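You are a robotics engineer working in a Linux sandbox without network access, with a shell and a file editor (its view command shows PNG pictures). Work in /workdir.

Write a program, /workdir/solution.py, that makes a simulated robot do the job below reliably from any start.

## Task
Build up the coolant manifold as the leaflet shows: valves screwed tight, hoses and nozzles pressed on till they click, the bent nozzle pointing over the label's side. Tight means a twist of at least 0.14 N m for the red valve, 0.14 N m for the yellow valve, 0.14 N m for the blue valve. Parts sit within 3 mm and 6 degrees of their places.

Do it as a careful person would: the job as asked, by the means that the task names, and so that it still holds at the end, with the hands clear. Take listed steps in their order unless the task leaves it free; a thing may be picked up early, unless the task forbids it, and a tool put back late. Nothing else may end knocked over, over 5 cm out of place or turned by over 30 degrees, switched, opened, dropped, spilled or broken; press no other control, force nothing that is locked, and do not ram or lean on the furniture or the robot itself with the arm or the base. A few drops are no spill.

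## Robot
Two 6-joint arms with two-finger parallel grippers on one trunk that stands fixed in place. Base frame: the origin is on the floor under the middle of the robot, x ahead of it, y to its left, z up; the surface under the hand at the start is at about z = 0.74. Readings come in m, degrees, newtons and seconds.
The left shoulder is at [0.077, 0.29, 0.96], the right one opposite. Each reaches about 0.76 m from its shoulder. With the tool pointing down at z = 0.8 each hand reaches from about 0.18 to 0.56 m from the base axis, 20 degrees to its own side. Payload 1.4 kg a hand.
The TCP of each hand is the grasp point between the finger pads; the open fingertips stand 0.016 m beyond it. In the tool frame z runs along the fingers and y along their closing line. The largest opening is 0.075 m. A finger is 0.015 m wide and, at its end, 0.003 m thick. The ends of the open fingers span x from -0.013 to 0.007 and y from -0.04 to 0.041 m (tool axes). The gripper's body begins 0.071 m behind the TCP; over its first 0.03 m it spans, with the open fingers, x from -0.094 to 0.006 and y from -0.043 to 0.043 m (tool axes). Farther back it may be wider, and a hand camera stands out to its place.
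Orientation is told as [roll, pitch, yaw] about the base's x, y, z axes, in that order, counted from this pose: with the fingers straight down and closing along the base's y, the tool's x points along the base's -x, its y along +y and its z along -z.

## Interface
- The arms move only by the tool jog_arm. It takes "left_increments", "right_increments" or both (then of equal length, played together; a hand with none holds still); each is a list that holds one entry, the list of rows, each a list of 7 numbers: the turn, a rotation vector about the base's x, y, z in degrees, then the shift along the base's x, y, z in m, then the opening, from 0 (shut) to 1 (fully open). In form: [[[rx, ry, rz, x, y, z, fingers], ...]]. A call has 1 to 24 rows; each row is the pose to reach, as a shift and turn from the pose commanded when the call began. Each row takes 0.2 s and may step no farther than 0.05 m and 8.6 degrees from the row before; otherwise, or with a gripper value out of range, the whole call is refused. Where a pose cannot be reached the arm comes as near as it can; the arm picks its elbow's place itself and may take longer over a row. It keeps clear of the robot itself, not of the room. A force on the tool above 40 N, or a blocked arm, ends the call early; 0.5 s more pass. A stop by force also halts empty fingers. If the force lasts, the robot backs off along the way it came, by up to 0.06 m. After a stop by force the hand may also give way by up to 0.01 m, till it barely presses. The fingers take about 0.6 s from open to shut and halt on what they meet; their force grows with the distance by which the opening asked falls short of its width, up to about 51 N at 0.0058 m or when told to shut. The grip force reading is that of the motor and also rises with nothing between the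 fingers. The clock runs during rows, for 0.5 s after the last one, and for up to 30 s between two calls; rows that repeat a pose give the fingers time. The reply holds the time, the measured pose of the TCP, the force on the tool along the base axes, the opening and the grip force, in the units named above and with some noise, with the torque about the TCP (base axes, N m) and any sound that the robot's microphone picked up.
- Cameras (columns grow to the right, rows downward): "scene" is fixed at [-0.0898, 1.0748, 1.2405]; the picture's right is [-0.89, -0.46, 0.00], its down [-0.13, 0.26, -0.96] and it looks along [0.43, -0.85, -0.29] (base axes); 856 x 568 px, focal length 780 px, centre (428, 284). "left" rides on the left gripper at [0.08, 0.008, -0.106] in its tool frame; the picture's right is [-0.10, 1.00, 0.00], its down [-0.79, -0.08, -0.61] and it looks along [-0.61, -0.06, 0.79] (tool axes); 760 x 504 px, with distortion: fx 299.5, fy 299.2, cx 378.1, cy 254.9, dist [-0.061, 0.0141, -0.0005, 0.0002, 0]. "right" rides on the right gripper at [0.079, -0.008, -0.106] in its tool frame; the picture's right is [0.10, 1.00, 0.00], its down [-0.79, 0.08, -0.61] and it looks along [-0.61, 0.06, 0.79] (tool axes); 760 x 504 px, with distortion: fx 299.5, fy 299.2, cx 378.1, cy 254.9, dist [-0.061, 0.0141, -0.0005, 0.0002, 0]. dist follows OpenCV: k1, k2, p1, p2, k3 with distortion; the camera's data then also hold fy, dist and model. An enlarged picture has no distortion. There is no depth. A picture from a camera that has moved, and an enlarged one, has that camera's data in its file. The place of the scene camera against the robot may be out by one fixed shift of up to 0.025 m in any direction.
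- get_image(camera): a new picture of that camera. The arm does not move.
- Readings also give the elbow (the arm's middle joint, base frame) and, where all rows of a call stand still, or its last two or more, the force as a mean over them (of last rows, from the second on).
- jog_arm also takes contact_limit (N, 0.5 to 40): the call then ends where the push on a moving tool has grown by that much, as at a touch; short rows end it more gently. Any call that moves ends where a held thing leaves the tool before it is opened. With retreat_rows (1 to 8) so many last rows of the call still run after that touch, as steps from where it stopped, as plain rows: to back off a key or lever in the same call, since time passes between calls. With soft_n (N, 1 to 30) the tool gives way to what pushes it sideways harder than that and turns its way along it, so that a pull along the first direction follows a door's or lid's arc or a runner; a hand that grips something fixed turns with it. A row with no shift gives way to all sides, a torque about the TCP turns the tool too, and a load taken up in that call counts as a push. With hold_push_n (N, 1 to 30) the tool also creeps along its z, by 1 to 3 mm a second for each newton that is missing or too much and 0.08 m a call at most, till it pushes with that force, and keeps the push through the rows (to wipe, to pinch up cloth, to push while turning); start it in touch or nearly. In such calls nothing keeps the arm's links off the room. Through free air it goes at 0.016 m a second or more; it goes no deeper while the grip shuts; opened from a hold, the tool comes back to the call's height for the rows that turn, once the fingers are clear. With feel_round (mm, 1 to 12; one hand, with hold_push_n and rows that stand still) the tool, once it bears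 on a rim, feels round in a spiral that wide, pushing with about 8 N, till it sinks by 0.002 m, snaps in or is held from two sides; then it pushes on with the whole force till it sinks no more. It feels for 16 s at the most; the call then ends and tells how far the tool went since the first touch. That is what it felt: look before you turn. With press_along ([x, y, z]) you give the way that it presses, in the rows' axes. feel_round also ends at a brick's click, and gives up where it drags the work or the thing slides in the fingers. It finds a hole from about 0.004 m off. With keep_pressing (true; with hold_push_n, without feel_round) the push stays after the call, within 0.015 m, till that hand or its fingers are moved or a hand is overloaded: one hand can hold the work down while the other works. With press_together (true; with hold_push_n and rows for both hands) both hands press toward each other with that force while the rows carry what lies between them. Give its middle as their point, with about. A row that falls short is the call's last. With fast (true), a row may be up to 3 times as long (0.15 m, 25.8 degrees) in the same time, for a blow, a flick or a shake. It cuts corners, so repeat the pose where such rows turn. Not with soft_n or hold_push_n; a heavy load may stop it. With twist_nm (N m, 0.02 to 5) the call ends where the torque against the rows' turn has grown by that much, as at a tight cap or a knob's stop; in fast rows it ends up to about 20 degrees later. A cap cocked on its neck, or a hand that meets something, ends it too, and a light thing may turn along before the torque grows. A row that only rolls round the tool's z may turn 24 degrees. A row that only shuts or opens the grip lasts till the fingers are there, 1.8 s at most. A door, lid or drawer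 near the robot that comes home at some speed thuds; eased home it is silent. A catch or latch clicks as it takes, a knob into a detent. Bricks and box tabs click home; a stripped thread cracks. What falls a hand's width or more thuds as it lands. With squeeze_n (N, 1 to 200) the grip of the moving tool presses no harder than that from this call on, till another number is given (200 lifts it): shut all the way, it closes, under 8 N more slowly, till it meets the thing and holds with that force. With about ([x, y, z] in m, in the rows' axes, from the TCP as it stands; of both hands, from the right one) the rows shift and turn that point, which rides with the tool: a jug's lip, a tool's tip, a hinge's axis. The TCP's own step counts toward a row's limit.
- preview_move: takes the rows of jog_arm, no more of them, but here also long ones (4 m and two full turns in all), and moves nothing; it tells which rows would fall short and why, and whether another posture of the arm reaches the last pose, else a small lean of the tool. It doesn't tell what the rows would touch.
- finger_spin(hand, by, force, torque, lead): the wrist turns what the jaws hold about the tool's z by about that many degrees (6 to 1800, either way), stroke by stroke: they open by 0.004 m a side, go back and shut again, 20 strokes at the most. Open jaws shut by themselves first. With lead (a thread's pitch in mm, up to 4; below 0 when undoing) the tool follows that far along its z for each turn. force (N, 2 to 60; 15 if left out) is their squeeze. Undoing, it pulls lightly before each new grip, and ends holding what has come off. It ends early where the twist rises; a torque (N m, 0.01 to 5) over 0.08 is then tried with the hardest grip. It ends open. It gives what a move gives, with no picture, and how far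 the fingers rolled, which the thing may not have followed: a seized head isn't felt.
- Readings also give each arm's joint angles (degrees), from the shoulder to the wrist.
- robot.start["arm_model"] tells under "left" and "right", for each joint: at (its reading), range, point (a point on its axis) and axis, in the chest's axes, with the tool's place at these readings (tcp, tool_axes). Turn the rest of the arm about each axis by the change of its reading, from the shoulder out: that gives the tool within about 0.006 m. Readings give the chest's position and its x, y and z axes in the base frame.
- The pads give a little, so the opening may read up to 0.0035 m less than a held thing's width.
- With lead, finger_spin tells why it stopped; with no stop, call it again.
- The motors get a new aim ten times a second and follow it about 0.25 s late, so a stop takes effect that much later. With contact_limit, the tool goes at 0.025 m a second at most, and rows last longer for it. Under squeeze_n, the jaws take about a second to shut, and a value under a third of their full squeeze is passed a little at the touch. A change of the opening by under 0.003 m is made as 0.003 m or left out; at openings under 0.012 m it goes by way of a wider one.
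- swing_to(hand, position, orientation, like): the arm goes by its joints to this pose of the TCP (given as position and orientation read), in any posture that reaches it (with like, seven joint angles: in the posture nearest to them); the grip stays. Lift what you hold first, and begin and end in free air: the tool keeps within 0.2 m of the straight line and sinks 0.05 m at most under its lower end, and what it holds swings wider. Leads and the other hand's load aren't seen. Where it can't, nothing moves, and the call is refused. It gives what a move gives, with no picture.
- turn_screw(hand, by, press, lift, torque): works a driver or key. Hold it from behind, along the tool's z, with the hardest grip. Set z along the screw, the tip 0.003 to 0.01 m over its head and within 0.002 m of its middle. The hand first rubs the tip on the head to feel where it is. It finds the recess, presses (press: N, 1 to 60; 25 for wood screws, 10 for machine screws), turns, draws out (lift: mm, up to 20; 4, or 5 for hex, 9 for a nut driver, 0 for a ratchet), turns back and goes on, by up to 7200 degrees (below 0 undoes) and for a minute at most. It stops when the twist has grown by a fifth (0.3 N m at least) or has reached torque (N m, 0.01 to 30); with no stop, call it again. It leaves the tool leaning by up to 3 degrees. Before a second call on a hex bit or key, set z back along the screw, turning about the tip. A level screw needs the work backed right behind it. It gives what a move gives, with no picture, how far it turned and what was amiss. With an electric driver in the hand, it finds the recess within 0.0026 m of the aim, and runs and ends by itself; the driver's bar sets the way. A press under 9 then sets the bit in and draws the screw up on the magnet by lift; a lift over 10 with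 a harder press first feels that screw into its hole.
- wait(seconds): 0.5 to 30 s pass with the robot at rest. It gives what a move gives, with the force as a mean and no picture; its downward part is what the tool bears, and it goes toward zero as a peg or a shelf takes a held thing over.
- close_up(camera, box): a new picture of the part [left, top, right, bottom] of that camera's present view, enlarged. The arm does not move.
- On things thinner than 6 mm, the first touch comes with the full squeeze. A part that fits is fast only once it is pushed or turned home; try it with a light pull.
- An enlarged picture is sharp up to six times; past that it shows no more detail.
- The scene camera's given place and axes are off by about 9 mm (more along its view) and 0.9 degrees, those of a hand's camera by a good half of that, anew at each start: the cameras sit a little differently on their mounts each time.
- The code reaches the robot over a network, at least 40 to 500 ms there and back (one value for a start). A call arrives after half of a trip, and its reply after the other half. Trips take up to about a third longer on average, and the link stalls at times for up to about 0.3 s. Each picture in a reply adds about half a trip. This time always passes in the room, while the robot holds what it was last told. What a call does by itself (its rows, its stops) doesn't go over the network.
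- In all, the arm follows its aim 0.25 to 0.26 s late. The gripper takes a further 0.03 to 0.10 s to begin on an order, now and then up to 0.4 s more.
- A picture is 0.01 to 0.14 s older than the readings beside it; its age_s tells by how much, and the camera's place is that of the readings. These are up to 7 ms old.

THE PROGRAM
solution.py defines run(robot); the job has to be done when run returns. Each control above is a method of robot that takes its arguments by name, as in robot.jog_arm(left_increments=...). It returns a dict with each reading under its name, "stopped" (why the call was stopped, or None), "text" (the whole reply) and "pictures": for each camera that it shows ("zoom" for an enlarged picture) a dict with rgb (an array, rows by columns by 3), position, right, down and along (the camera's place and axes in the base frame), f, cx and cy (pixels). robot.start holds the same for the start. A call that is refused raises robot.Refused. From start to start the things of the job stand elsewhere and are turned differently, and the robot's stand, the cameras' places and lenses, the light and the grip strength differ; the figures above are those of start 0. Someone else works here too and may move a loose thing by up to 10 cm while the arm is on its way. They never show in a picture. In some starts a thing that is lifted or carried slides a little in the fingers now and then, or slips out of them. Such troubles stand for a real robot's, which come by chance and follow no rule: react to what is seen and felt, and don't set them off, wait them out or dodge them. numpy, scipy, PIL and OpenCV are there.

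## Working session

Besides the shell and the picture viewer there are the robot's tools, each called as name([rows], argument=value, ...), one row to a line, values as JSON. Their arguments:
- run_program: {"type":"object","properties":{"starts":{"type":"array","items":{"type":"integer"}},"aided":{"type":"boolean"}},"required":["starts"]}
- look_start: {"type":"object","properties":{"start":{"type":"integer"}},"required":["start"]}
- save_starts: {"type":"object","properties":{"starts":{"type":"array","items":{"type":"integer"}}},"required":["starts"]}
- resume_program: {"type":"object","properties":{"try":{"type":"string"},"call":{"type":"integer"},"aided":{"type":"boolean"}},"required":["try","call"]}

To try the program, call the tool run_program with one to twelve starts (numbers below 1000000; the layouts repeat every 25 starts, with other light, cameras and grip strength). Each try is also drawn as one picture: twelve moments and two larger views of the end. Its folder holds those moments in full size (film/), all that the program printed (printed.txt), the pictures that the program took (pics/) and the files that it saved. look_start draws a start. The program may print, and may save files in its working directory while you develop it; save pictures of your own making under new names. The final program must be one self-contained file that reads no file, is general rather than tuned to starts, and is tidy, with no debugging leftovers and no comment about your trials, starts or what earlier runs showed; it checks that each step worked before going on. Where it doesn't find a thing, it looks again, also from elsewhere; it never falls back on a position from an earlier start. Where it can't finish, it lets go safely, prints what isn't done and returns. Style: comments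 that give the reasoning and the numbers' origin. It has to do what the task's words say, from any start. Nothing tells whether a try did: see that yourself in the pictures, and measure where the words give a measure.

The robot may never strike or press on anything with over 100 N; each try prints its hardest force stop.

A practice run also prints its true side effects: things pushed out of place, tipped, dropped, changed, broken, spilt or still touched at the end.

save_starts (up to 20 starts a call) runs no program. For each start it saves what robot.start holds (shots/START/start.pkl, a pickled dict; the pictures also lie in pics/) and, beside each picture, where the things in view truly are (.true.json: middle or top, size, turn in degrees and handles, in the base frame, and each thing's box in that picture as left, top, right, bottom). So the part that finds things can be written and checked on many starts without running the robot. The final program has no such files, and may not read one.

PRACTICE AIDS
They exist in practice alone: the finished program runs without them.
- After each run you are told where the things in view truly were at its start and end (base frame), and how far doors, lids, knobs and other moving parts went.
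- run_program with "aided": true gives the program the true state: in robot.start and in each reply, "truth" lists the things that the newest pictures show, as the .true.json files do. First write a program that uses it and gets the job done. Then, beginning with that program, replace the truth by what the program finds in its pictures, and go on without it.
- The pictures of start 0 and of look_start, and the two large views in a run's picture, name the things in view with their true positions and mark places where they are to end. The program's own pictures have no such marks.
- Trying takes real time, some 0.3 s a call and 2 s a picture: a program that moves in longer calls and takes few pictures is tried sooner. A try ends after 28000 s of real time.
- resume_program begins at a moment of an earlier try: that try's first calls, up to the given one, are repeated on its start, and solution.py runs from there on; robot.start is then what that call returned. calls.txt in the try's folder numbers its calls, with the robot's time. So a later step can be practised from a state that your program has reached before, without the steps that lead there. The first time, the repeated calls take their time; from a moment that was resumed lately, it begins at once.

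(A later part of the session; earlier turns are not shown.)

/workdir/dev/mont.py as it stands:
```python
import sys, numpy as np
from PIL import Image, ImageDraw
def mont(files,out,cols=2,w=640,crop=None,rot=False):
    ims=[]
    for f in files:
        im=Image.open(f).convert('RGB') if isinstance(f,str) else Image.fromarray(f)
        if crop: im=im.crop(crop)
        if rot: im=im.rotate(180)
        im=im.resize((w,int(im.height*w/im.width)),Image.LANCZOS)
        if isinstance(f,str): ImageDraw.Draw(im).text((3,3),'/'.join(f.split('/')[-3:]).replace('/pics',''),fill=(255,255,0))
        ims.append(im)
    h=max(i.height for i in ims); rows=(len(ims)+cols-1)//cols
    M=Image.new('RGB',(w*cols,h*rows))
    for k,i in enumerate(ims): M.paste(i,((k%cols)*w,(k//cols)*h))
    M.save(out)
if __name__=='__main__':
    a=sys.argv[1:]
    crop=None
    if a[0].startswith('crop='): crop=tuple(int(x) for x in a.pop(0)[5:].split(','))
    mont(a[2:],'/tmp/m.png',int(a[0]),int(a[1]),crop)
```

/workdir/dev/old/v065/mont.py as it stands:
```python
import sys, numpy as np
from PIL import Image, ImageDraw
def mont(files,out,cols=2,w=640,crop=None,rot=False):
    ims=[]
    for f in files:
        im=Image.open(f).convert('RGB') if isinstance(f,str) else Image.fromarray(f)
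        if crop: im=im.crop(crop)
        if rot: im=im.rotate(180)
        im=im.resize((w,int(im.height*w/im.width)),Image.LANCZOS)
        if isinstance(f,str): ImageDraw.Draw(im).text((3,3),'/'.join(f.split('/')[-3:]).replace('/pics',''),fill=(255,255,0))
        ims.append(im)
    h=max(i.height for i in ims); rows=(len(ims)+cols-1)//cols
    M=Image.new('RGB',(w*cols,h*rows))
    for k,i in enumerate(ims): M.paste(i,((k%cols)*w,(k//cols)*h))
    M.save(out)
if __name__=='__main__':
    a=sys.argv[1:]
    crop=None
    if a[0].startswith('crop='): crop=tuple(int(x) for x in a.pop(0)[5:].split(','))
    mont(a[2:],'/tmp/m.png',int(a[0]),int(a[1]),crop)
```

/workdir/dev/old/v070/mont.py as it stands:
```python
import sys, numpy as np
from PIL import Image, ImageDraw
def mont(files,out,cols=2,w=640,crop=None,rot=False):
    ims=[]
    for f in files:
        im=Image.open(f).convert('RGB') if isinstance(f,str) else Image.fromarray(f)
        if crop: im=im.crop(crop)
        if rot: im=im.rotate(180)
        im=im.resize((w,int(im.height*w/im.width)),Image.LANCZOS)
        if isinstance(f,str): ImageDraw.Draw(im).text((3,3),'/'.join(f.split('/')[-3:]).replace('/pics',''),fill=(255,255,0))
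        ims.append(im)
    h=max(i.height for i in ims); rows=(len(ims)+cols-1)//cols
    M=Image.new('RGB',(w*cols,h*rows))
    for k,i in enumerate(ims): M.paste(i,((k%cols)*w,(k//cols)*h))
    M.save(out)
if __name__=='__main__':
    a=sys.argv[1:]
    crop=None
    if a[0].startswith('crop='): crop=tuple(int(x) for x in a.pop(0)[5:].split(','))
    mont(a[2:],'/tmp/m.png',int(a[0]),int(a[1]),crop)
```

```bash
cd /workdir/dev; cat core.py; grep -n "\[43[2-6] " ../runs/072_start814/out.txt | cut -c1-260
```

```text
from shapes import *
#BEGIN

# ---- Driving a soft arm --------------------------------------------------------------------------------------------------

# A joint is a spring behind dry friction: it moves only once its command leads it by BAND degrees, and by DRAG more for
# each N m of weight that it carries; the middle of that band shifts by BIAS for each N m. These come from the
# differences between commands and readings. STIFFNESS (N m a degree) is the reckoned torque over that difference.
BAND = np.array([0.37, 0.42, 0.45, 1.15, 1.15, 0.9])
DRAG = np.array([0, 0.15, 0.125, 0, 0, 0])
BIAS = np.array([0, -0.025, -0.035, 0, -0.15, 0])
STIFFNESS = np.radians([80, 80, 80, 10, 10, 10])
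# A link lies off its motor's reading: by SAG degrees for each N m over a middling load, by SLACK to the side on which
# the weight pulls, and by PLAY behind the way that it last went. These, and the links' masses (kg), are fitted to what
# the hand cameras show of fixed things from many postures.
SAG, MIDDLING_LOAD = np.array([0, 0.06, 0.04, 0.2, 0.16, 0]), np.array([0, 4, 3, 0.5, 0, 0])
SLACK = np.array([0, 0, 0, 0.09, 0.13, 0])
PLAY = 0.09
MASSES = (0.6, 1.0, 0.4, 0.9)
# Every choice of joints that move while the others stay still.
SUBSETS = np.array(list(itertools.product((0, 1), repeat=6)), float)


class Trouble(Exception):
    """A step did not work; the job goes on from what is then seen and felt."""


def rows_between(T0, poses):
    """The turns and shifts from T0 to these poses, as jog_arm takes them."""
    return np.concatenate([rotvec(poses[:, :3, :3] @ T0[:3, :3].T), poses[:, :3, 3] - T0[:3, 3]], 1)


def subdivide(hand, qs, step, turn):
    """Fill in joint angles between these, till the tool moves and turns by less than so much from one to the next."""
    out = [qs[0]]
    for a, b in zip(qs[:-1], qs[1:]):
        n = 1
        while True:
            Q = a + np.linspace(0, 1, n + 1)[:, None] * (b - a)
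            P = fk(hand, Q)[0]
            over = max(norm(np.diff(P[:, :3, 3], axis=0), axis=1).max() / step,
                       norm(rotvec(P[1:, :3, :3] @ np.swapaxes(P[:-1, :3, :3], 1, 2)), axis=1).max() / turn)
            if over < 1:
                break
            n = max(n + 1, int(n * over))
        out += list(Q[1:])
    return np.array(out)


def camera_pose(data):
    """A camera's axes come rounded, so they are made square again."""
    u, _, v = np.linalg.svd(np.array([data['right'], data['down'], data['along']]).T)
    return pose(u @ v, data['position'])


class View(Picture):
    """A picture of a hand's camera, with the arm's state when it was taken. The camera's place is worked out anew at each
    use, so that it gains from all that is learnt about the arm later."""

    def __init__(self, arm, data):
        super().__init__(data, arm.cast)
        self.arm, self.gap, self.way = arm, arm.gap, arm.way
        self.read = ik(arm.hand, camera_pose(data) @ inv(arm.read_mount))[0]

    @property
    def tool(self):
        return true_tool(self.arm.hand, true_joints(self.read, self.way, self.arm.errors), self.arm.errors)

    @property
    def camera(self):
        return self.tool @ self.arm.mount

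    @property
    def hidden(self):
        """The pixels of the hand itself, with a wider border till the fingertips have been found in the picture."""
        return silhouette(self, gripper(self.gap, 2.0 if self.arm.tips is not None else 5.0), inv(self.arm.mount))

    def onto(self, uv, z):
        """Where the rays through these pixels meet the level z."""
        C = self.camera
        d = self.ray(uv) @ C[:3, :3].T
        return C[:3, 3] + d * ((z - C[2, 3]) / np.minimum(d[..., 2], -0.02))[..., None]


def jacobian(q):
    """Axes and places of the six joints, and the places of the four links' weights; places are told from the TCP."""
    T, elbow, wrist = fk('left', q)
    a = np.radians(q)
    out = np.stack([np.cos(a[..., 0]), np.sin(a[..., 0]), 0 * a[..., 0]], -1)
    across, pitch = np.cross(UP, out), a[..., 1:4].sum(-1, keepdims=True)
    shoulder = SHOULDER['left'] + SHOULDER_OUT * out
    hand, centre = (T[..., :3, 3] + T[..., :3, :3] @ p for p in (WRIST_IN_TOOL, [-0.035, 0, -0.1]))
    axes = np.stack([UP + 0 * out, across, across, across, np.cos(pitch) * out - np.sin(pitch) * UP, T[..., :3, 2]], -2)
    places = np.stack([shoulder - SHOULDER_OUT * out, shoulder, elbow, wrist, hand, hand], -2)
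    weights = np.stack([(shoulder + elbow) / 2, (elbow + wrist) / 2, (wrist + hand) / 2, centre], -2)
    return axes, places - T[..., None, :3, 3], weights - T[..., None, :3, 3]


def gravity(q):
    """The torque (N m) of the links' weight about each joint."""
    axes, places, weights = jacobian(q)
    arms = np.cross(weights[..., None, :, :] - places[..., None, :], -UP)
    carried = np.arange(4) >= np.array([0, 0, 1, 2, 3, 3])[:, None]
    return 9.81 * (np.einsum('...jkc,...jc->...jk', arms, axes) * carried * MASSES).sum(-1)


def yielding(q, lever):
    """For a newton pressed down at this offset from the TCP: the joints' give in degrees, and that point's in mm."""
    axes, places, _ = jacobian(q)
    torque = -np.cross(axes, lever[..., None, :] - places) @ UP
    return torque / STIFFNESS, 1000 * np.radians(torque ** 2 / STIFFNESS).sum(-1)


def true_joints(read, way, errors):
    """The links' angles for these readings. An arm's 15 fixed errors are: six offsets of the readings (degrees), a turn
    (degrees) and a shift (mm) of the camera on its mount, and a shift of the whole arm (mm)."""
    load = gravity(read)
    return read + errors[:6] + SAG * (load - MIDDLING_LOAD) + SLACK * np.tanh(load / 0.1) - PLAY * way


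def true_tool(hand, q, errors):
    return shifted(fk(hand, q)[0], errors[12:] / 1000)


def true_mount(read_mount, errors):
    return read_mount @ pose(rot(errors[6:9]), errors[9:12] / 1000)


class Arm:
    """One arm. It knows its joints three ways: as commanded, as read, and as they truly are (q, and the tool's pose). load
    is the kind of part that it holds, and hold that part's pose in the tool frame."""

    def __init__(self, robot, hand, latest, both):
        self.robot, self.hand, self.latest, self.both = robot, hand, latest, both
        first = robot.start['pictures'][hand]
        self.read_mount = inv(read_pose(robot.start, hand)) @ camera_pose(first)
        self.cast = colour_cast(first['rgb'])
        self.lens = Picture(first, self.cast)
        self.errors, self.tips = np.zeros(15), None
        self.opening, self.command, self.anchored, self.clicked = 1.0, self.read, False, False
        self.load = self.hold = None
        self.band, self.bias = BAND.copy(), np.zeros(6)

    def call(self, name, **arguments):
        """After a refusal, a stop or a row out of reach, the commanded poses are known only roughly."""
        try:
            reply = getattr(self.robot, name)(**arguments)
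        except self.robot.Refused as refusal:
            self.command, self.anchored = self.read, False
            raise Trouble('%s was refused (%s)' % (name, refusal)) from refusal
        self.latest.update(reply)
        self.clicked |= any(sound in str(reply.get('heard')) for sound in ('snap', 'click'))
        if reply['stopped'] or 'out of reach' in reply['text']:
            note('STOP', reply['stopped'] or 'out of reach', self.read.round())
            for arm in self.both:
                arm.command, arm.anchored = arm.read, False
        return reply

    @property
    def read(self):
        return ik(self.hand, read_pose(self.latest, self.hand))[0]

    @property
    def q(self):
        return true_joints(self.read, self.way, self.errors)

    def friction(self, q):
        """The middle and the half width of the band within which the command moves without moving the joint."""
        load = gravity(q)
        return self.bias + BIAS * load, self.band + DRAG * np.abs(load)

    @property
    def way(self):
        """For each joint, where the command lies in the band: 1 or -1 if it was last driven up or down."""
        read = self.read
        middle, band = self.friction(read)
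        return np.clip((self.command - read - middle) / band, -1, 1)

    @property
    def tool(self):
        return self.fk(self.q)

    def fk(self, q):
        return true_tool(self.hand, q, self.errors)

    def ik(self, T, elbow=FORE_BEND):
        q, margin = ik(self.hand, shifted(T, -self.errors[12:] / 1000), elbow)
        read = q - self.errors[:6]
        return q, np.minimum(margin, np.minimum(read - LIMITS[:, 0], LIMITS[:, 1] - read).min(-1))

    def joints(self, T, point=np.zeros(3), elbow=0.0):
        """Joint angles for T. Where the wrist is at its limit the tool leans, but this point of it still gets there;
        where the elbow would be straighter than it may, the tool stays short of T, toward the shoulder."""
        low, high = LIMITS[:, 0] + 2 + np.maximum(self.errors[:6], 0), LIMITS[:, 1] - 2 + np.minimum(self.errors[:6], 0)
        goal = apply(T, point)
        for _ in range(8):
            wanted = self.ik(T, max(elbow, low[2]))[0]
            q = np.clip(wanted, low, high)
            if np.abs(q - wanted).max() < 0.01:
                break
            T = shifted(self.fk(q), goal - apply(self.fk(q), point))
        return q

    @property
    def mount(self):
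        return true_mount(self.read_mount, self.errors)

    @property
    def gap(self):
        return self.latest[self.hand + '_finger_gap']

    @property
    def force(self):
        return np.array(self.latest[self.hand + '_force'])

    def anchor(self):
        """Rows count from the last command. Where that is in doubt, swing to the present pose, which is given outright. If
        that is refused, the readings have to do till the next move."""
        if not self.anchored:
            q = np.clip(self.read + self.friction(self.read)[0], *LIMITS.T)
            T = fk(self.hand, q)[0]
            angles = Rotation.from_matrix(T[:3, :3] @ DOWN).as_euler('xyz', degrees=True)
            try:
                reply = self.call('swing_to', hand=self.hand, position=T[:3, 3].tolist(), orientation=angles.tolist(),
                                  like=robot_joints(self.hand, q))
            except Trouble:
                note('swing refused')
                return
            if not reply['stopped']:
                self.command, self.anchored = q, True

    def play(self, commands, step=0.045, first=0, hold=0, **options):
        """Send a path of joint commands as rows, just within jog_arm's 0.05 m, 8.6 degrees and 24 rows; first and hold are
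        rows that stand still before and after it. Returns whether all rows ran as told."""
        self.anchor()
        commands = np.clip(commands, LIMITS[:, 0] + 0.5, LIMITS[:, 1] - 0.5)
        path = subdivide(self.hand, [self.command] + list(commands), step, 8.2)
        path = np.concatenate([path[:1]] * first + [path] + [path[-1:]] * hold)
        poses = fk(self.hand, path)[0]
        for k in range(0, len(poses) - 1, 24):
            rows = [[*map(float, row), float(self.opening)] for row in rows_between(poses[k], poses[k + 1:k + 25])]
            self.command = path[k + len(rows)]
            reply = self.call('jog_arm', **{self.hand + '_increments': [rows]}, **options)
            lag(self, path[k + len(rows)], reply)
            if reply['stopped'] or 'out of reach' in reply['text']:
                return False
        return True

    def follow(self, qs, **options):
        """Take the true joints through these angles; each command leads by the friction that it has to overcome."""
        self.anchor()
        start, read, way = self.q, self.read, self.way
        at, lead, commands = start, self.command - read, []
        for q in qs:
            moves = np.abs(q - at) > 0.03
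            wanted = np.where(moves, np.sign(q - at), way)
            middle, band = self.friction(q)
            # A joint that goes on a short way keeps the lead that it has, which is surer than the model's.
            anew = moves & ((wanted * way < 0.6) | (np.abs(q - start) > 3) | (np.abs(lead - middle) > 2 * band))
            lead, at, way = np.where(anew, middle + wanted * band, lead), np.where(moves, q, at), wanted
            commands.append(at - (true_joints(at - self.errors[:6], way, self.errors) - at + self.errors[:6]) + lead)
        done = self.play(commands, **options)
        # The lead with which the joints have come to rest mends the model of their friction, by 15 % each time.
        miss = self.command - self.read - middle - way * band
        if done and self.anchored and options.get('hold') and np.abs(miss).max() < 1.2:
            miss = miss * (moves & (np.abs(at - start) > 1))
            self.bias = self.bias + 0.15 * miss
            self.band = np.clip(self.band + 0.15 * way * miss, 0.4 * BAND, 1.8 * BAND)
        return done

    def line(self, T, step=0.02, **options):
        """Take the tool straight to T."""
        return self.follow([self.joints(P) for P in between(self.tool, T, step)], **options)

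    def nearest(self, T, point=np.zeros(3), give=0.05):
        """Joint angles that bring this point of the tool to where T has it. A joint that has to turn back lands
        0.22 degrees off, one that goes on 0.07, so joints stay still where a small turn of the tool does as well
        (a turn counts as the way it makes at a lever of give)."""
        q, tool = self.q, self.tool
        axes, places, _ = jacobian(q)
        J = np.radians(np.c_[np.cross(axes, tool[:3, :3] @ point - places), give * axes]).T
        exact = self.joints(T, point) - q
        moves = (np.linalg.pinv(J * SUBSETS[:, None]) @ (J @ exact)) * SUBSETS
        scatter = np.where(np.sign(moves) * self.way > 0.6, 0.07, 0.22) * SUBSETS
        off = departure(self.fk(q + exact) @ pose(p=point), self.fk(q + moves) @ pose(p=point))
        cost = off ** 2 @ np.repeat([give ** 2, 1], 3) + scatter ** 2 @ (J ** 2).sum(0)
        return q + moves[cost.argmin()]

    def miss(self, T, point=np.zeros(3)):
        """How far this point of the tool is from where T has it."""
        return apply(self.tool, point) - apply(T, point)

    def settle(self, T, tolerance, tries, point=np.zeros(3)):
        """Go the short way to T, and on till the readings agree."""
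        for _ in range(tries):
            q = self.nearest(T, point)
            askew = np.degrees(norm(departure(T, self.tool)[:3]))
            if norm(self.miss(T, point)) < tolerance and askew < 1.7 or np.abs(q - self.q).max() < 0.03:
                break
            steps = 1 + int(norm(self.miss(T, point)) / 0.012)
            self.follow(np.linspace(self.q, q, steps + 1)[1:], hold=2)

    def bearing(self, T, point):
        """A function that gives the command under which this point of the tool, held at T, presses down with a force. Each
        joint is wound up by its own share, so the push is straight down, and the tool keeps its lean."""
        q = self.ik(T)[0]
        per_newton = yielding(q, T[:3, :3] @ point)[0]
        middle, band = self.friction(q)
        rest = q - (self.q - self.read) + middle
        friction = np.sign(per_newton) * band * np.minimum(1, np.abs(per_newton) / 0.1)
        return lambda force: rest + np.sign(force) * friction + force * per_newton

    def relax(self):
        """Take back whatever the command presses with, so that the hand stays put when it lets go."""
        self.play([self.read + self.friction(self.read)[0]])

    def twist(self, point):
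        """The torque that the tool meets about the vertical through this point."""
        return (np.array(self.latest[self.hand + '_torque']) + np.cross(self.tool[:3, 3] - point, self.force))[2]

    def grip(self, gap, rows=1, **options):
        """Open or shut to this gap, with the arm at rest."""
        self.opening = min(1.0, gap / 0.075)
        self.anchor()
        return self.play([self.command] * rows, **options)

    def look(self, points=None, border=0.01):
        """The whole picture, or an enlargement (sharp up to six times) of the part of it that holds these points."""
        if points is None:
            return View(self, self.call('get_image', camera=self.hand)['pictures'][self.hand])
        P = apply(inv(self.tool @ self.mount), points)
        depth = np.maximum(P[:, 2:], 0.02)
        uv, room = P[:, :2] / depth * self.lens.f + self.lens.centre, border / depth * self.lens.f
        low, high = (uv - room).min(0), (uv + room).max(0)
        half = self.lens.size / 2 * np.clip(((high - low) / self.lens.size).max(), 1 / 6, 1)
        middle = np.clip((low + high) / 2, half, self.lens.size - half)
        box = [int(v) for v in np.r_[middle - half, middle + half]]
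        return View(self, self.call('close_up', camera=self.hand, box=box)['pictures']['zoom'])
224:[432 1096s] sight long hose True [0.83 0.9  0.98] [ 2.1 -1.2 -1. ] tilt 89 z 749.2
225:[432 1096s] pick long hose left cost 1.6 gap 0.036 slant -6 lean 80 skew 0 q [-24.  66.  53.  53.  -6. -70.]
226:[433 1098s]   down [-1.5  1.1 -0.5]  [-1.5 -0.3  0.7]
227:[434 1100s]   down [ 2.8 -0.9  3.7]  [-0.3  0.5  1.1]
228:[435 1102s] STOP stopped in row 3 (left hand): the force on the tool passed its limit at 40 N (the readings are from after the stop); the commanded pose is now the measured one [-23.  66.  52.  52.  -4. -66.]
```

```bash
cd /workdir/dev; sed -n 224,236p ../runs/072_start814/out.txt | cut -c1-330; ls ../runs/072_start814 | grep -E "^43[2-9]"; grep -h "STOP" ../runs/0[67]*/out.txt | grep -c "force on the tool"; grep "force on the tool" ../runs/0[67]*/out.txt | cut -c1-140
```

```text
[432 1096s] sight long hose True [0.83 0.9  0.98] [ 2.1 -1.2 -1. ] tilt 89 z 749.2
[432 1096s] pick long hose left cost 1.6 gap 0.036 slant -6 lean 80 skew 0 q [-24.  66.  53.  53.  -6. -70.]
[433 1098s]   down [-1.5  1.1 -0.5]  [-1.5 -0.3  0.7]
[434 1100s]   down [ 2.8 -0.9  3.7]  [-0.3  0.5  1.1]
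[435 1102s] STOP stopped in row 3 (left hand): the force on the tool passed its limit at 40 N (the readings are from after the stop); the commanded pose is now the measured one [-23.  66.  52.  52.  -4. -66.]
[437 1104s]   down [-0.6  0.3 -3. ]  [-2.8  2.4  0.6]
[438 1106s]   shut 0.021 0.022 [-0.4  0.  -3. ] [-2.   0.4  0.8]
[439 1109s] lay long hose [300.    80.   754.48] heading 60 q [-45.  35. 112.  36.  10.  75.]
[444 1128s]   laid [ 0.9 -0.8  2.2] [-0.1  0.5 -0.3]
[447 1133s] next long hose 1.6 27
[450 1144s] sight long hose True [0.81 0.97 1.  ] [ 0.4  1.5 -0.7] tilt 90 z 750.3
[450 1144s] pick long hose left cost 1.8 gap 0.036 slant 0 lean 55 skew 0 q [-23.  41. 121.  23.  35. -82.]
[452 1148s]   down [-1.2  0.7 -0.8]  [-1.1  0.   0.2]
1
../runs/072_start814/out.txt:[435 1102s] STOP stopped in row 3 (left hand): the force on the tool passed its limit at 40 N (the readings are
```

```bash
cd /workdir/dev; sed -n 52,182p plan.py
```

```text
def grasp(heading, lean, height, depth=0.005, across=PAD):
    """The tool's pose in a part's frame when the axis, at this height, lies this deep between the pads. At a lean of 0 the
    fingers point along the part toward its foot; at 90 they point across it, with the camera toward the foot."""
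    R = aiming(heading, lean)
    return pose(R, np.multiply.outer(height, UP) - R @ [across, 0, depth])


def balls_of(kind, H):
    """A part at H in the tool frame, as balls along its axis."""
    z = np.linspace(0.009, kind.length - 0.007, 6)
    radii = 0.014 if kind.family == 'valve' else 0.011, 0.012, 0.008 if kind.round else 0.018
    return np.c_[apply(H, np.outer(z, UP)), np.interp(z / kind.length, [0, 0.6, 1], radii)]


def margin_of(arm, tool):
    """The margin to the joints' limits at these tool poses and 45 mm over them, from where the hand comes down."""
    return np.minimum(arm.ik(tool)[1], arm.ik(shifted(tool, 0.045 * UP))[1])


def lowest_corner(tool, gap):
    """The height of the fingertips' lowest corner, with the pads this far apart (the tips are 3.3 mm thick)."""
    half = np.broadcast_to(gap / 2 + 0.0033, tool.shape[:-2])
    corners = TIP_CORNERS * np.stack([np.ones_like(half), half, np.ones_like(half)], -1)[..., None, :]
    return tool[..., 2, 3] + np.einsum('...ij,...j->...i', corners, tool[..., 2, :3]).min(-1)


def way_in(tool):
    """The way to come in between the fingers: as near to the vertical as the plane midway between them allows."""
    closing = tool[..., :3, 1]
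    return unit(UP - closing * closing[..., 2:])


def way_out(tool):
    """The way to take open fingers off a standing part: upward and back along themselves."""
    return unit(UP - tool[..., :3, 2])


def pinches(kind, G):
    """Whether a finger would meet the fan's blade or the bent nozzle's spout before it meets the socket, whose radius is 11
    mm. The points (mm) are their outermost ones."""
    if kind.round:
        return np.zeros(len(G), bool)
    points = ([[x, s * y, z] for x in (-3, 3) for s in (-1, 1) for y, z in ((11.5, 32), (13.5, 36), (16, 40), (15.6, 43))]
              if kind.colour == 'yellow' else [[-x, y, z] for x in (12, 17, 21.7) for y in (-4, 4) for z in (26, 33)])
    P = apply(inv(G), np.array(points) / 1000) * 1000
    covered = (P[..., 2] < 17) & (P[..., 0] < 7) & (P[..., 0] > -12 - (16 - P[..., 2]) * 83 / 87)
    return (covered & (np.abs(P[..., 1]) > 10.7)).any(1)


class Choice:
    """One of the grasps, by an arm. The fingers come down from over to tool, opened to gap, and shut to width at this
    height on the part's axis; as they shut, the part swings round to the pose gripped. A drag goes on by pull."""

    def __init__(self, cost, arm, gap, grasps, k):
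        self.cost, self.arm, self.gap = cost, arm, gap
        self.width, self.height, self.pull = grasps.width[k], grasps.height[k], grasps.pull[k]
        self.tool, self.gripped = grasps.T @ grasps.G[k], grasps.T @ grasps.swing[k]
        top = apply(grasps.T, grasps.kind.points)[:, 2].max()
        self.over = shifted(self.tool, max(0.045, top + 0.02 - lowest_corner(self.tool, gap)) * UP)


def cheapest(choices):
    return min((choice for choice in choices if choice), key=lambda choice: choice.cost, default=None)


class Grasps:
    """Ways to take a part at pose T. The fingers close across its axis or, on a short lying part, end to end. They may
    come slanted, one lower than the other, or skewed to the part, which then swings into line as they shut."""

    def __init__(self, kind, T, skews=(0,)):
        self.kind, self.T = kind, T
        down = -T[2, :3]
        self.floor, lying = apply(T, kind.points)[:, 2].min(), is_lying(T)
        below = np.degrees(np.arctan2(down[1], down[0]))
        if lying:
            tilt, flip, lean, height, skew = grid(range(-42, 43, 6), (0, 1), range(45, 156, 5), holds_of(kind), skews)
            heading, lean = below + tilt + 180 * flip, lean * (1 - 2 * flip)
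        else:
            heading, lean, height, skew = grid(range(0, 360, 10), range(-20, 71, 5), holds_of(kind), [0])
        G = grasp(heading, lean, height, 0.004)
        width = np.where((kind.family == 'valve') & (height < 0.024), 0.0278, 0.022)
        # End to end, a part has to leave 10 mm of the 75 mm opening. Such grasps are marked by having no lean.
        if lying and kind.length < 0.065:
            roll, yaw, slope, flip = grid(range(-50, 51, 5), (-10, 0, 10), (-10, 0, 10), (-90, 90))
            R = aiming(below + roll, 90) @ turned(UP, flip + yaw) @ turned([1.0, 0, 0], slope)
            G = np.concatenate([G, pose(R, kind.middle - R @ [0.0, 0, 0.004])])
            width, lean, height, skew = (np.r_[old, np.full(len(R), new)] for old, new in (
                (width, kind.length), (lean, np.nan), (height, kind.length / 2), (skew, 0)))
        # Back off along the fingers till their tips, once shut, just clear the bench; they must still pass the axis.
        tool = T @ G
        back = np.maximum(0, (self.floor + 0.0008 - lowest_corner(tool, width)) / np.maximum(-tool[:, 2, 2], 0.05))
        G[:, :3, 3] -= G[:, :3, 2] * back[:, None]
        sine, cosine = np.abs(np.sin(np.radians(lean))), np.abs(np.cos(np.radians(lean)))
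        overlap = np.where(np.isnan(lean), 0.014 - back, (0.012 - back) * sine + 0.008 * cosine)
        keep = (overlap > 0.001) & (tool[:, 2, 2] < -0.3) & (np.isnan(lean) | ~pinches(kind, G))
        keep &= (skew == 0) | (np.abs(height - kind.length / 2) < 0.016)
        self.lean, self.height, self.width, skew = lean[keep], height[keep], width[keep], skew[keep]
        middle = pose(p=np.outer(self.height, UP))
        self.swing = middle @ pose(turned(down, skew)) @ inv(middle)
        self.G, self.pull = self.swing @ G[keep], np.zeros((len(skew), 3))
        self.span = (self.width + 0.024 * np.abs(np.sin(np.radians(skew)))) / np.cos(np.radians(skew))
        slant = np.degrees(np.arcsin(np.abs(tool[keep, 2, 1]))) * lying
        self.shallow = 8 * ramp(overlap[keep], 0.007, 0.001) ** 2
        # The jet's point, 6 mm across and down on the bench, gives a finger little to push against.
        self.cost = 0.02 * slant ** 2 + self.shallow + (16 if kind is NOZZLES[0] else 8) * np.isnan(self.lean)
        self.cost += (0.012 if kind.family == 'nozzle' else 0.005) * skew ** 2 + (skew != 0)
        if not lying and kind.family == 'nozzle':
            self.cost += 0.3 * np.abs(self.lean - 15)

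    def best(self, world, arm, extra):
        """The cheapest of these grasps for this arm, or None. Room is dear to work out, so that is done in the order of the
        other costs. The fingers get 14 mm of play round the part or, in a tight place, 8 mm."""
        tool = self.T @ self.G
        margin = margin_of(arm, tool)
        cost = np.where(margin > 1.5, self.cost + extra + 12 * ramp(margin, 14, 1.5) ** 2, np.inf)
        cost += 10 * sum(near(tool, T, 0.15, 25) for T in world.blocked)
        order, best = np.argsort(cost)[:np.isfinite(cost).sum()], None
        for batch in np.array_split(order, 1 + len(order) // 60):
            if not len(batch) or best and cost[batch[0]] > best.cost:
                break
            for span, (play, penalty) in itertools.product(set(self.span[batch]), ((0.014, 0.0), (0.008, 4.0))):
                pick, gap = batch[self.span[batch] == span], min(0.075, span + play)
                balls, way = padded(hand_balls(gap)), way_in(tool[pick])
                sunk = np.maximum(0, self.floor - lowest_corner(tool[pick], gap))
                at = shifted(tool[pick], way * (sunk / way[:, 2])[:, None])
                rooms = [world.clearance(arm, shifted(at, lift), balls, [self.kind], floor=False)
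                         for lift in (0, 0.02 * way, 0.05 * UP, 0.1 * UP)]
                room, low = np.min(rooms, 0), (apply(at, balls[:, :3])[..., 2] - balls[:, 3] - self.floor).min(-1)
                penalty += 15 * ramp(room, 0.007, 0.0) ** 2 + 6 * ramp(np.min(rooms[2:], 0), 0.03, 0.005)
```

```bash
cd /workdir/dev; grep -n "" ../runs/072_start820/out.txt | sed -n '/LET GO jet/,$p' | cut -c1-200 | head -50; ls ../runs/072_start820 | grep -E "^(ck_)?6[6-9][0-9]" | tr '\n' ' '
```

```text
402:[669 1370s] LET GO jet nozzle [ -6.52  69.1  228.98]
403:[669 1370s] TROUBLE the jet nozzle was let go
404:[677 1387s] travel missed [ 0.87  0.56 -1.72  0.58  0.4   0.58] [-1.1  0.8 -0.4]
405:[691 1406s] found jet nozzle [467.16 141.89 932.02] [  7.14   8.55 -36.96] [  0.82   0.89 155.09] tilt 7
406:[691 1406s] above jet nozzle left 15.0 -20.0 -105.0 60.0
407:[694 1414s]   seat 0.87 [ 3.5  7.4  3.   0.1 -0.1  0.3]
408:[694 1414s] gauge failed 0.15602836879432624 0.2810654
409:[694 1414s] TROUBLE the jet nozzle no longer stands on its seat
410:[713 1443s] found jet nozzle [467.32 141.92 932.2 ] [0.16 0.04 0.18] [  0.82   0.89 152.13] tilt 7
411:[713 1443s] above jet nozzle left 15.0 -20.0 -105.0 60.0
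412:[716 1451s]   seat 0.86 [ 4.   7.7  3.5  0.  -0.1  0.4]
413:[716 1451s] gauge failed 0.14788732394366197 0.27620807
414:[716 1451s] TROUBLE the jet nozzle no longer stands on its seat
415:[731 1475s] found jet nozzle [466.3  141.32 930.51] [-1.02 -0.61 -1.69] [  0.79   0.79 101.18] tilt 10
416:[731 1475s] above jet nozzle left 15.0 -20.0 -105.0 60.0
417:[734 1483s]   seat 0.85 [ 2.9  6.2  2.7  0.1 -0.1  0.1]
418:[734 1483s] gauge failed 0.14285714285714285 0.2829529
419:[734 1483s] TROUBLE the jet nozzle no longer stands on its seat
420:[745 1500s] travel missed [-0.52  1.53 -3.16  1.04 -0.05 -0.39] [-1.7 -0.1 -0.6]
421:[755 1514s] found jet nozzle [467.45 141.87 932.09] [1.15 0.55 1.58] [  0.82   0.89 153.36] tilt 7
422:[755 1514s] above jet nozzle left 15.0 -20.0 -105.0 60.0
423:[757 1522s] travel missed [-0.91  0.2   0.    0.14 -0.   -0.58] [ 2.8 -1.2  0.4]
424:[760 1524s]   seat 0.87 [ 3.4  6.9  3.   0.  -0.   0.3]
425:[760 1524s] gauge failed 0.14084507042253522 0.2750385
426:[760 1524s] TROUBLE the jet nozzle no longer stands on its seat
427:[761 1527s] travel missed [-0.61  0.27 -0.09 -1.09  0.1   0.04] [ 2.9 -1.1  1.4]
428:[781 1555s] found jet nozzle [467.29 142.07 932.36] [-0.16  0.2   0.27] [  0.82   0.88 150.52] tilt 7
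429:[781 1555s] above jet nozzle left 15.0 -20.0 -105.0 60.0
430:[784 1563s]   seat 0.85 [ 3.6  7.3  2.8  0.1 -0.1  0.2]
431:[784 1563s] gauge failed 0.14184397163120568 0.2726697
432:[784 1563s] TROUBLE the jet nozzle no longer stands on its seat
433:[803 1592s] found jet nozzle [468.03 142.04 932.51] [ 0.74 -0.03  0.15] [  0.78   0.86 145.84] tilt 7
434:[803 1592s] above jet nozzle left 15.0 -20.0 -105.0 60.0
435:[806 1601s]   seat 0.9 [ 4.5  7.7  3.1  0.  -0.1  0.4]
436:[806 1601s] gauge failed 0.14184397163120568 0.26997706
437:[806 1601s] TROUBLE the jet nozzle no longer stands on its seat
438:[825 1630s] found jet nozzle [467.01 142.09 932.24] [-1.01  0.05 -0.26] [  0.81   0.87 150.36] tilt 7
439:[825 1630s] above jet nozzle left 15.0 -20.0 -105.0 60.0
440:[828 1638s]   seat 0.87 [ 4.7  7.5  3.3  0.1 -0.1  0.4]
441:[828 1638s] gauge failed 0.14184397163120568 0.27540892
442:[828 1638s] TROUBLE the jet nozzle no longer stands on its seat
443:[843 1662s] found jet nozzle [466.48 141.41 930.8 ] [-0.53 -0.68 -1.45] [  0.81   0.8  108.27] tilt 11
444:[843 1662s] above jet nozzle left 15.0 -20.0 -105.0 60.0
445:[846 1670s]   seat 0.86 [ 4.1  7.3  3.1  0.  -0.1  0.4]
446:[846 1670s] gauge failed 0.14893617021276595 0.2806858
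447:[846 1670s] TROUBLE the jet nozzle no longer stands on its seat
448:[861 1693s] found jet nozzle [466.49 141.32 930.63] [ 0.   -0.08 -0.17] [  0.82   0.84 115.51] tilt 11
449:[861 1693s] above jet nozzle left 15.0 -20.0 -105.0 60.0
450:[864 1701s]   seat 0.87 [ 4.8  8.2  3.   0.1 -0.1  0.4]
451:[864 1701s] gauge failed 0.14285714285714285 0.27917057
ck_669.pkl ck_691.pkl ck_694.pkl 
```

```bash
cd /workdir/runs/072_start820; ls | grep -E "^(69[0-5])"; ls pics | grep -E "69[0-9]" ; cd ../../dev; python3 mont.py 2 760 $(ls ../runs/072_start820/694*.* ../runs/072_start820/pics/694* 2>/dev/null | grep -E "png|jpg")
```

```text
693_zoom.json
693_zoom.png
699_zoom.json
699_zoom.pngTraceback (most recent call last):
  File "/workdir/dev/mont.py", line 20, in <module>
    mont(a[2:],'/tmp/m.png',int(a[0]),int(a[1]),crop)
    ~~~~^^^^^^^^^^^^^^^^^^^^^^^^^^^^^^^^^^^^^^^^^^^^^
  File "/workdir/dev/mont.py", line 12, in mont
    h=max(i.height for i in ims); rows=(len(ims)+cols-1)//cols
ValueError: max() iterable argument is empty
```

```bash
cd /workdir/runs/072_start820; ls | head -30; ls | wc -l; cd ../../dev; python3 mont.py 2 760 ../runs/072_start820/pics/693_zoom.png ../runs/072_start820/pics/715_zoom.png
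```

```text
calls.txt
ck_049.pkl
ck_066.pkl
ck_075.pkl
ck_079.pkl
ck_093.pkl
ck_119.pkl
ck_158.pkl
ck_172.pkl
ck_181.pkl
ck_196.pkl
ck_213.pkl
ck_241.pkl
ck_281.pkl
ck_297.pkl
ck_307.pkl
ck_311.pkl
ck_331.pkl
ck_356.pkl
ck_401.pkl
ck_411.pkl
ck_416.pkl
ck_433.pkl
ck_456.pkl
ck_471.pkl
ck_474.pkl
ck_478.pkl
ck_498.pkl
ck_508.pkl
ck_512.pkl
616Traceback (most recent call last):
  File "/workdir/dev/mont.py", line 20, in <module>
    mont(a[2:],'/tmp/m.png',int(a[0]),int(a[1]),crop)
    ~~~~^^^^^^^^^^^^^^^^^^^^^^^^^^^^^^^^^^^^^^^^^^^^^
  File "/workdir/dev/mont.py", line 6, in mont
    im=Image.open(f).convert('RGB') if isinstance(f,str) else Image.fromarray(f)
       ~~~~~~~~~~^^^
    fp = builtins.open(filename, "rb")
FileNotFoundError: [Errno 2] No such file or directory: '../runs/072_start820/pics/715_zoom.png'
```

View /tmp/m.png

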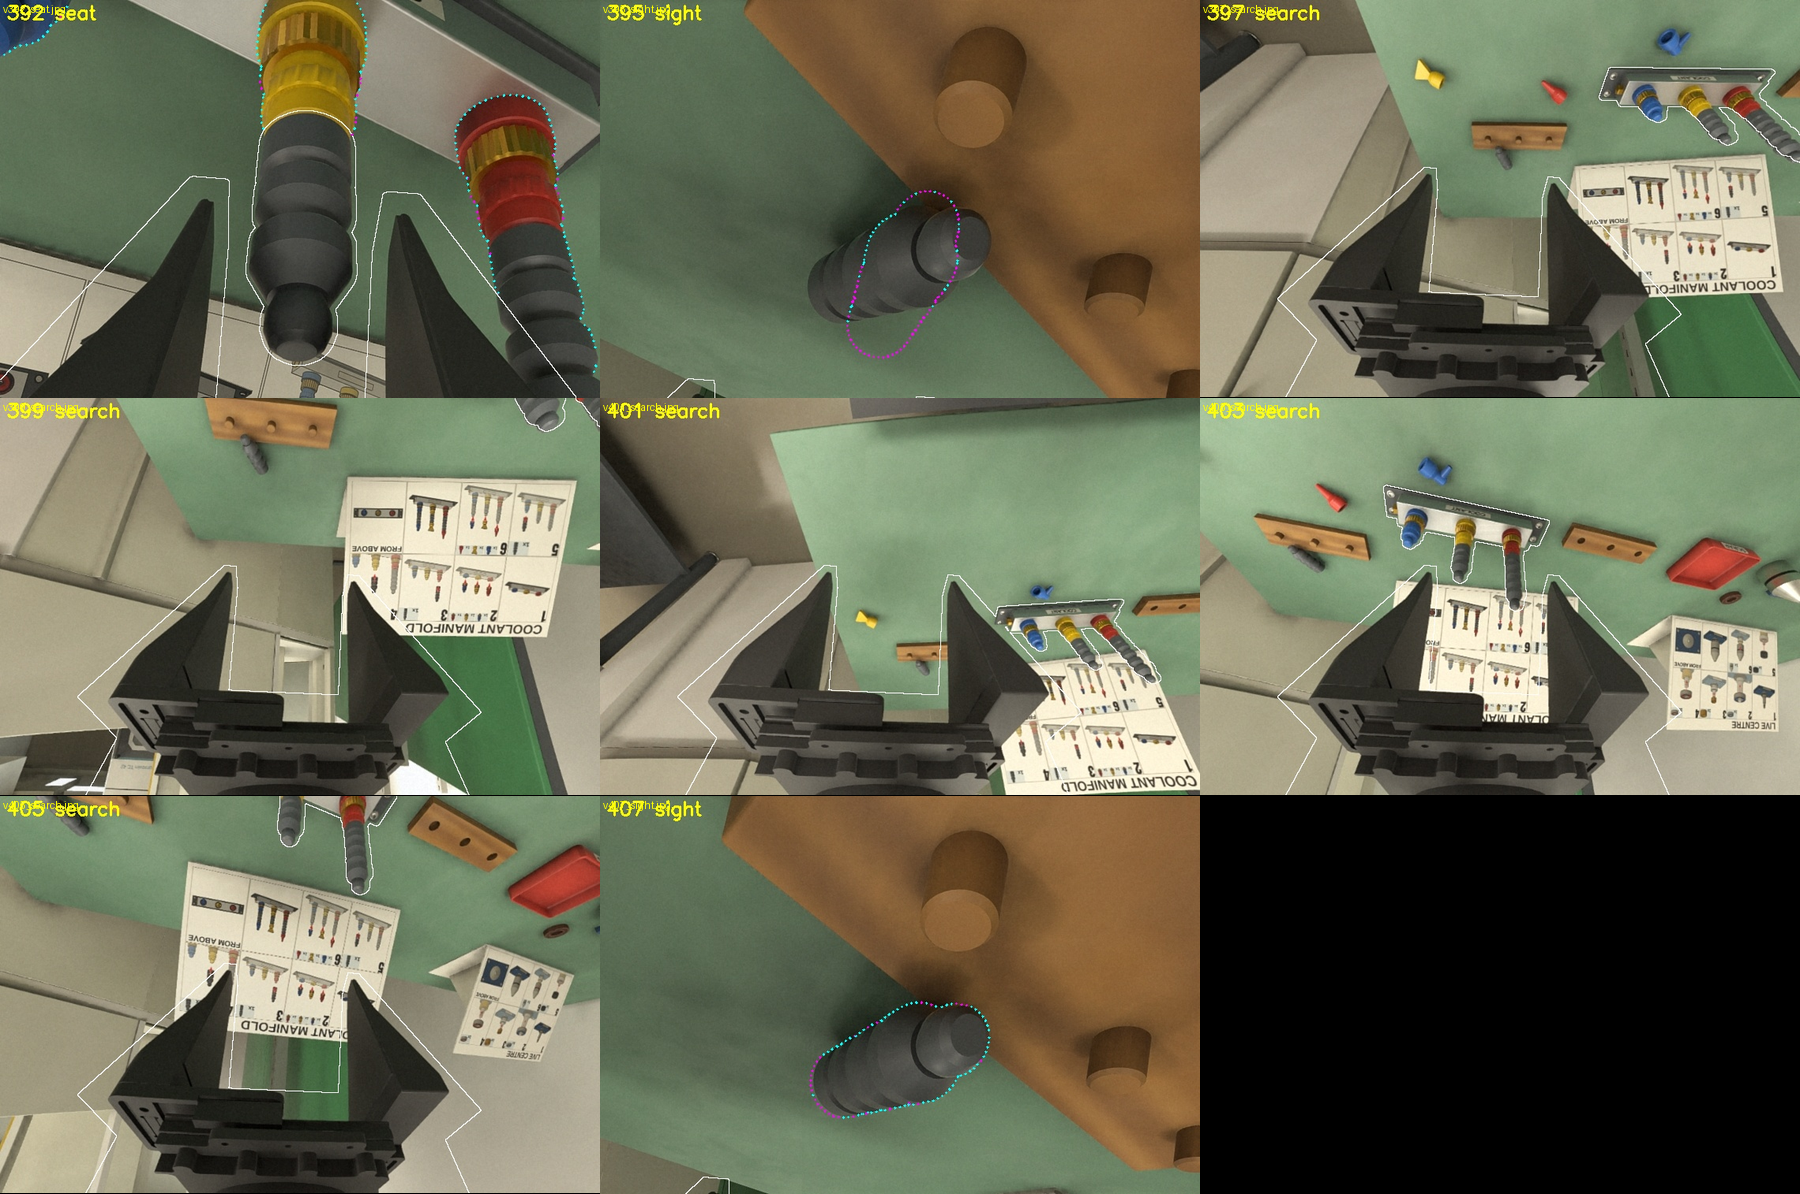

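```bash
cd /workdir/runs/072_start820; ls | grep -E "v(69[0-9]|71[0-9])"; cd ../../dev; python3 mont.py 2 760 ../runs/072_start820/pics/693_zoom.png $(ls ../runs/072_start820/v69[0-4]* | tail -3)
```

```text
v691_search.jpg
v694_gauge.jpg
v694_seat.jpg
v696_search.jpg
v698_search.jpg
v711_search.jpg
v713_search.jpg
v716_gauge.jpg
v716_seat.jpg
v718_search.jpg
```

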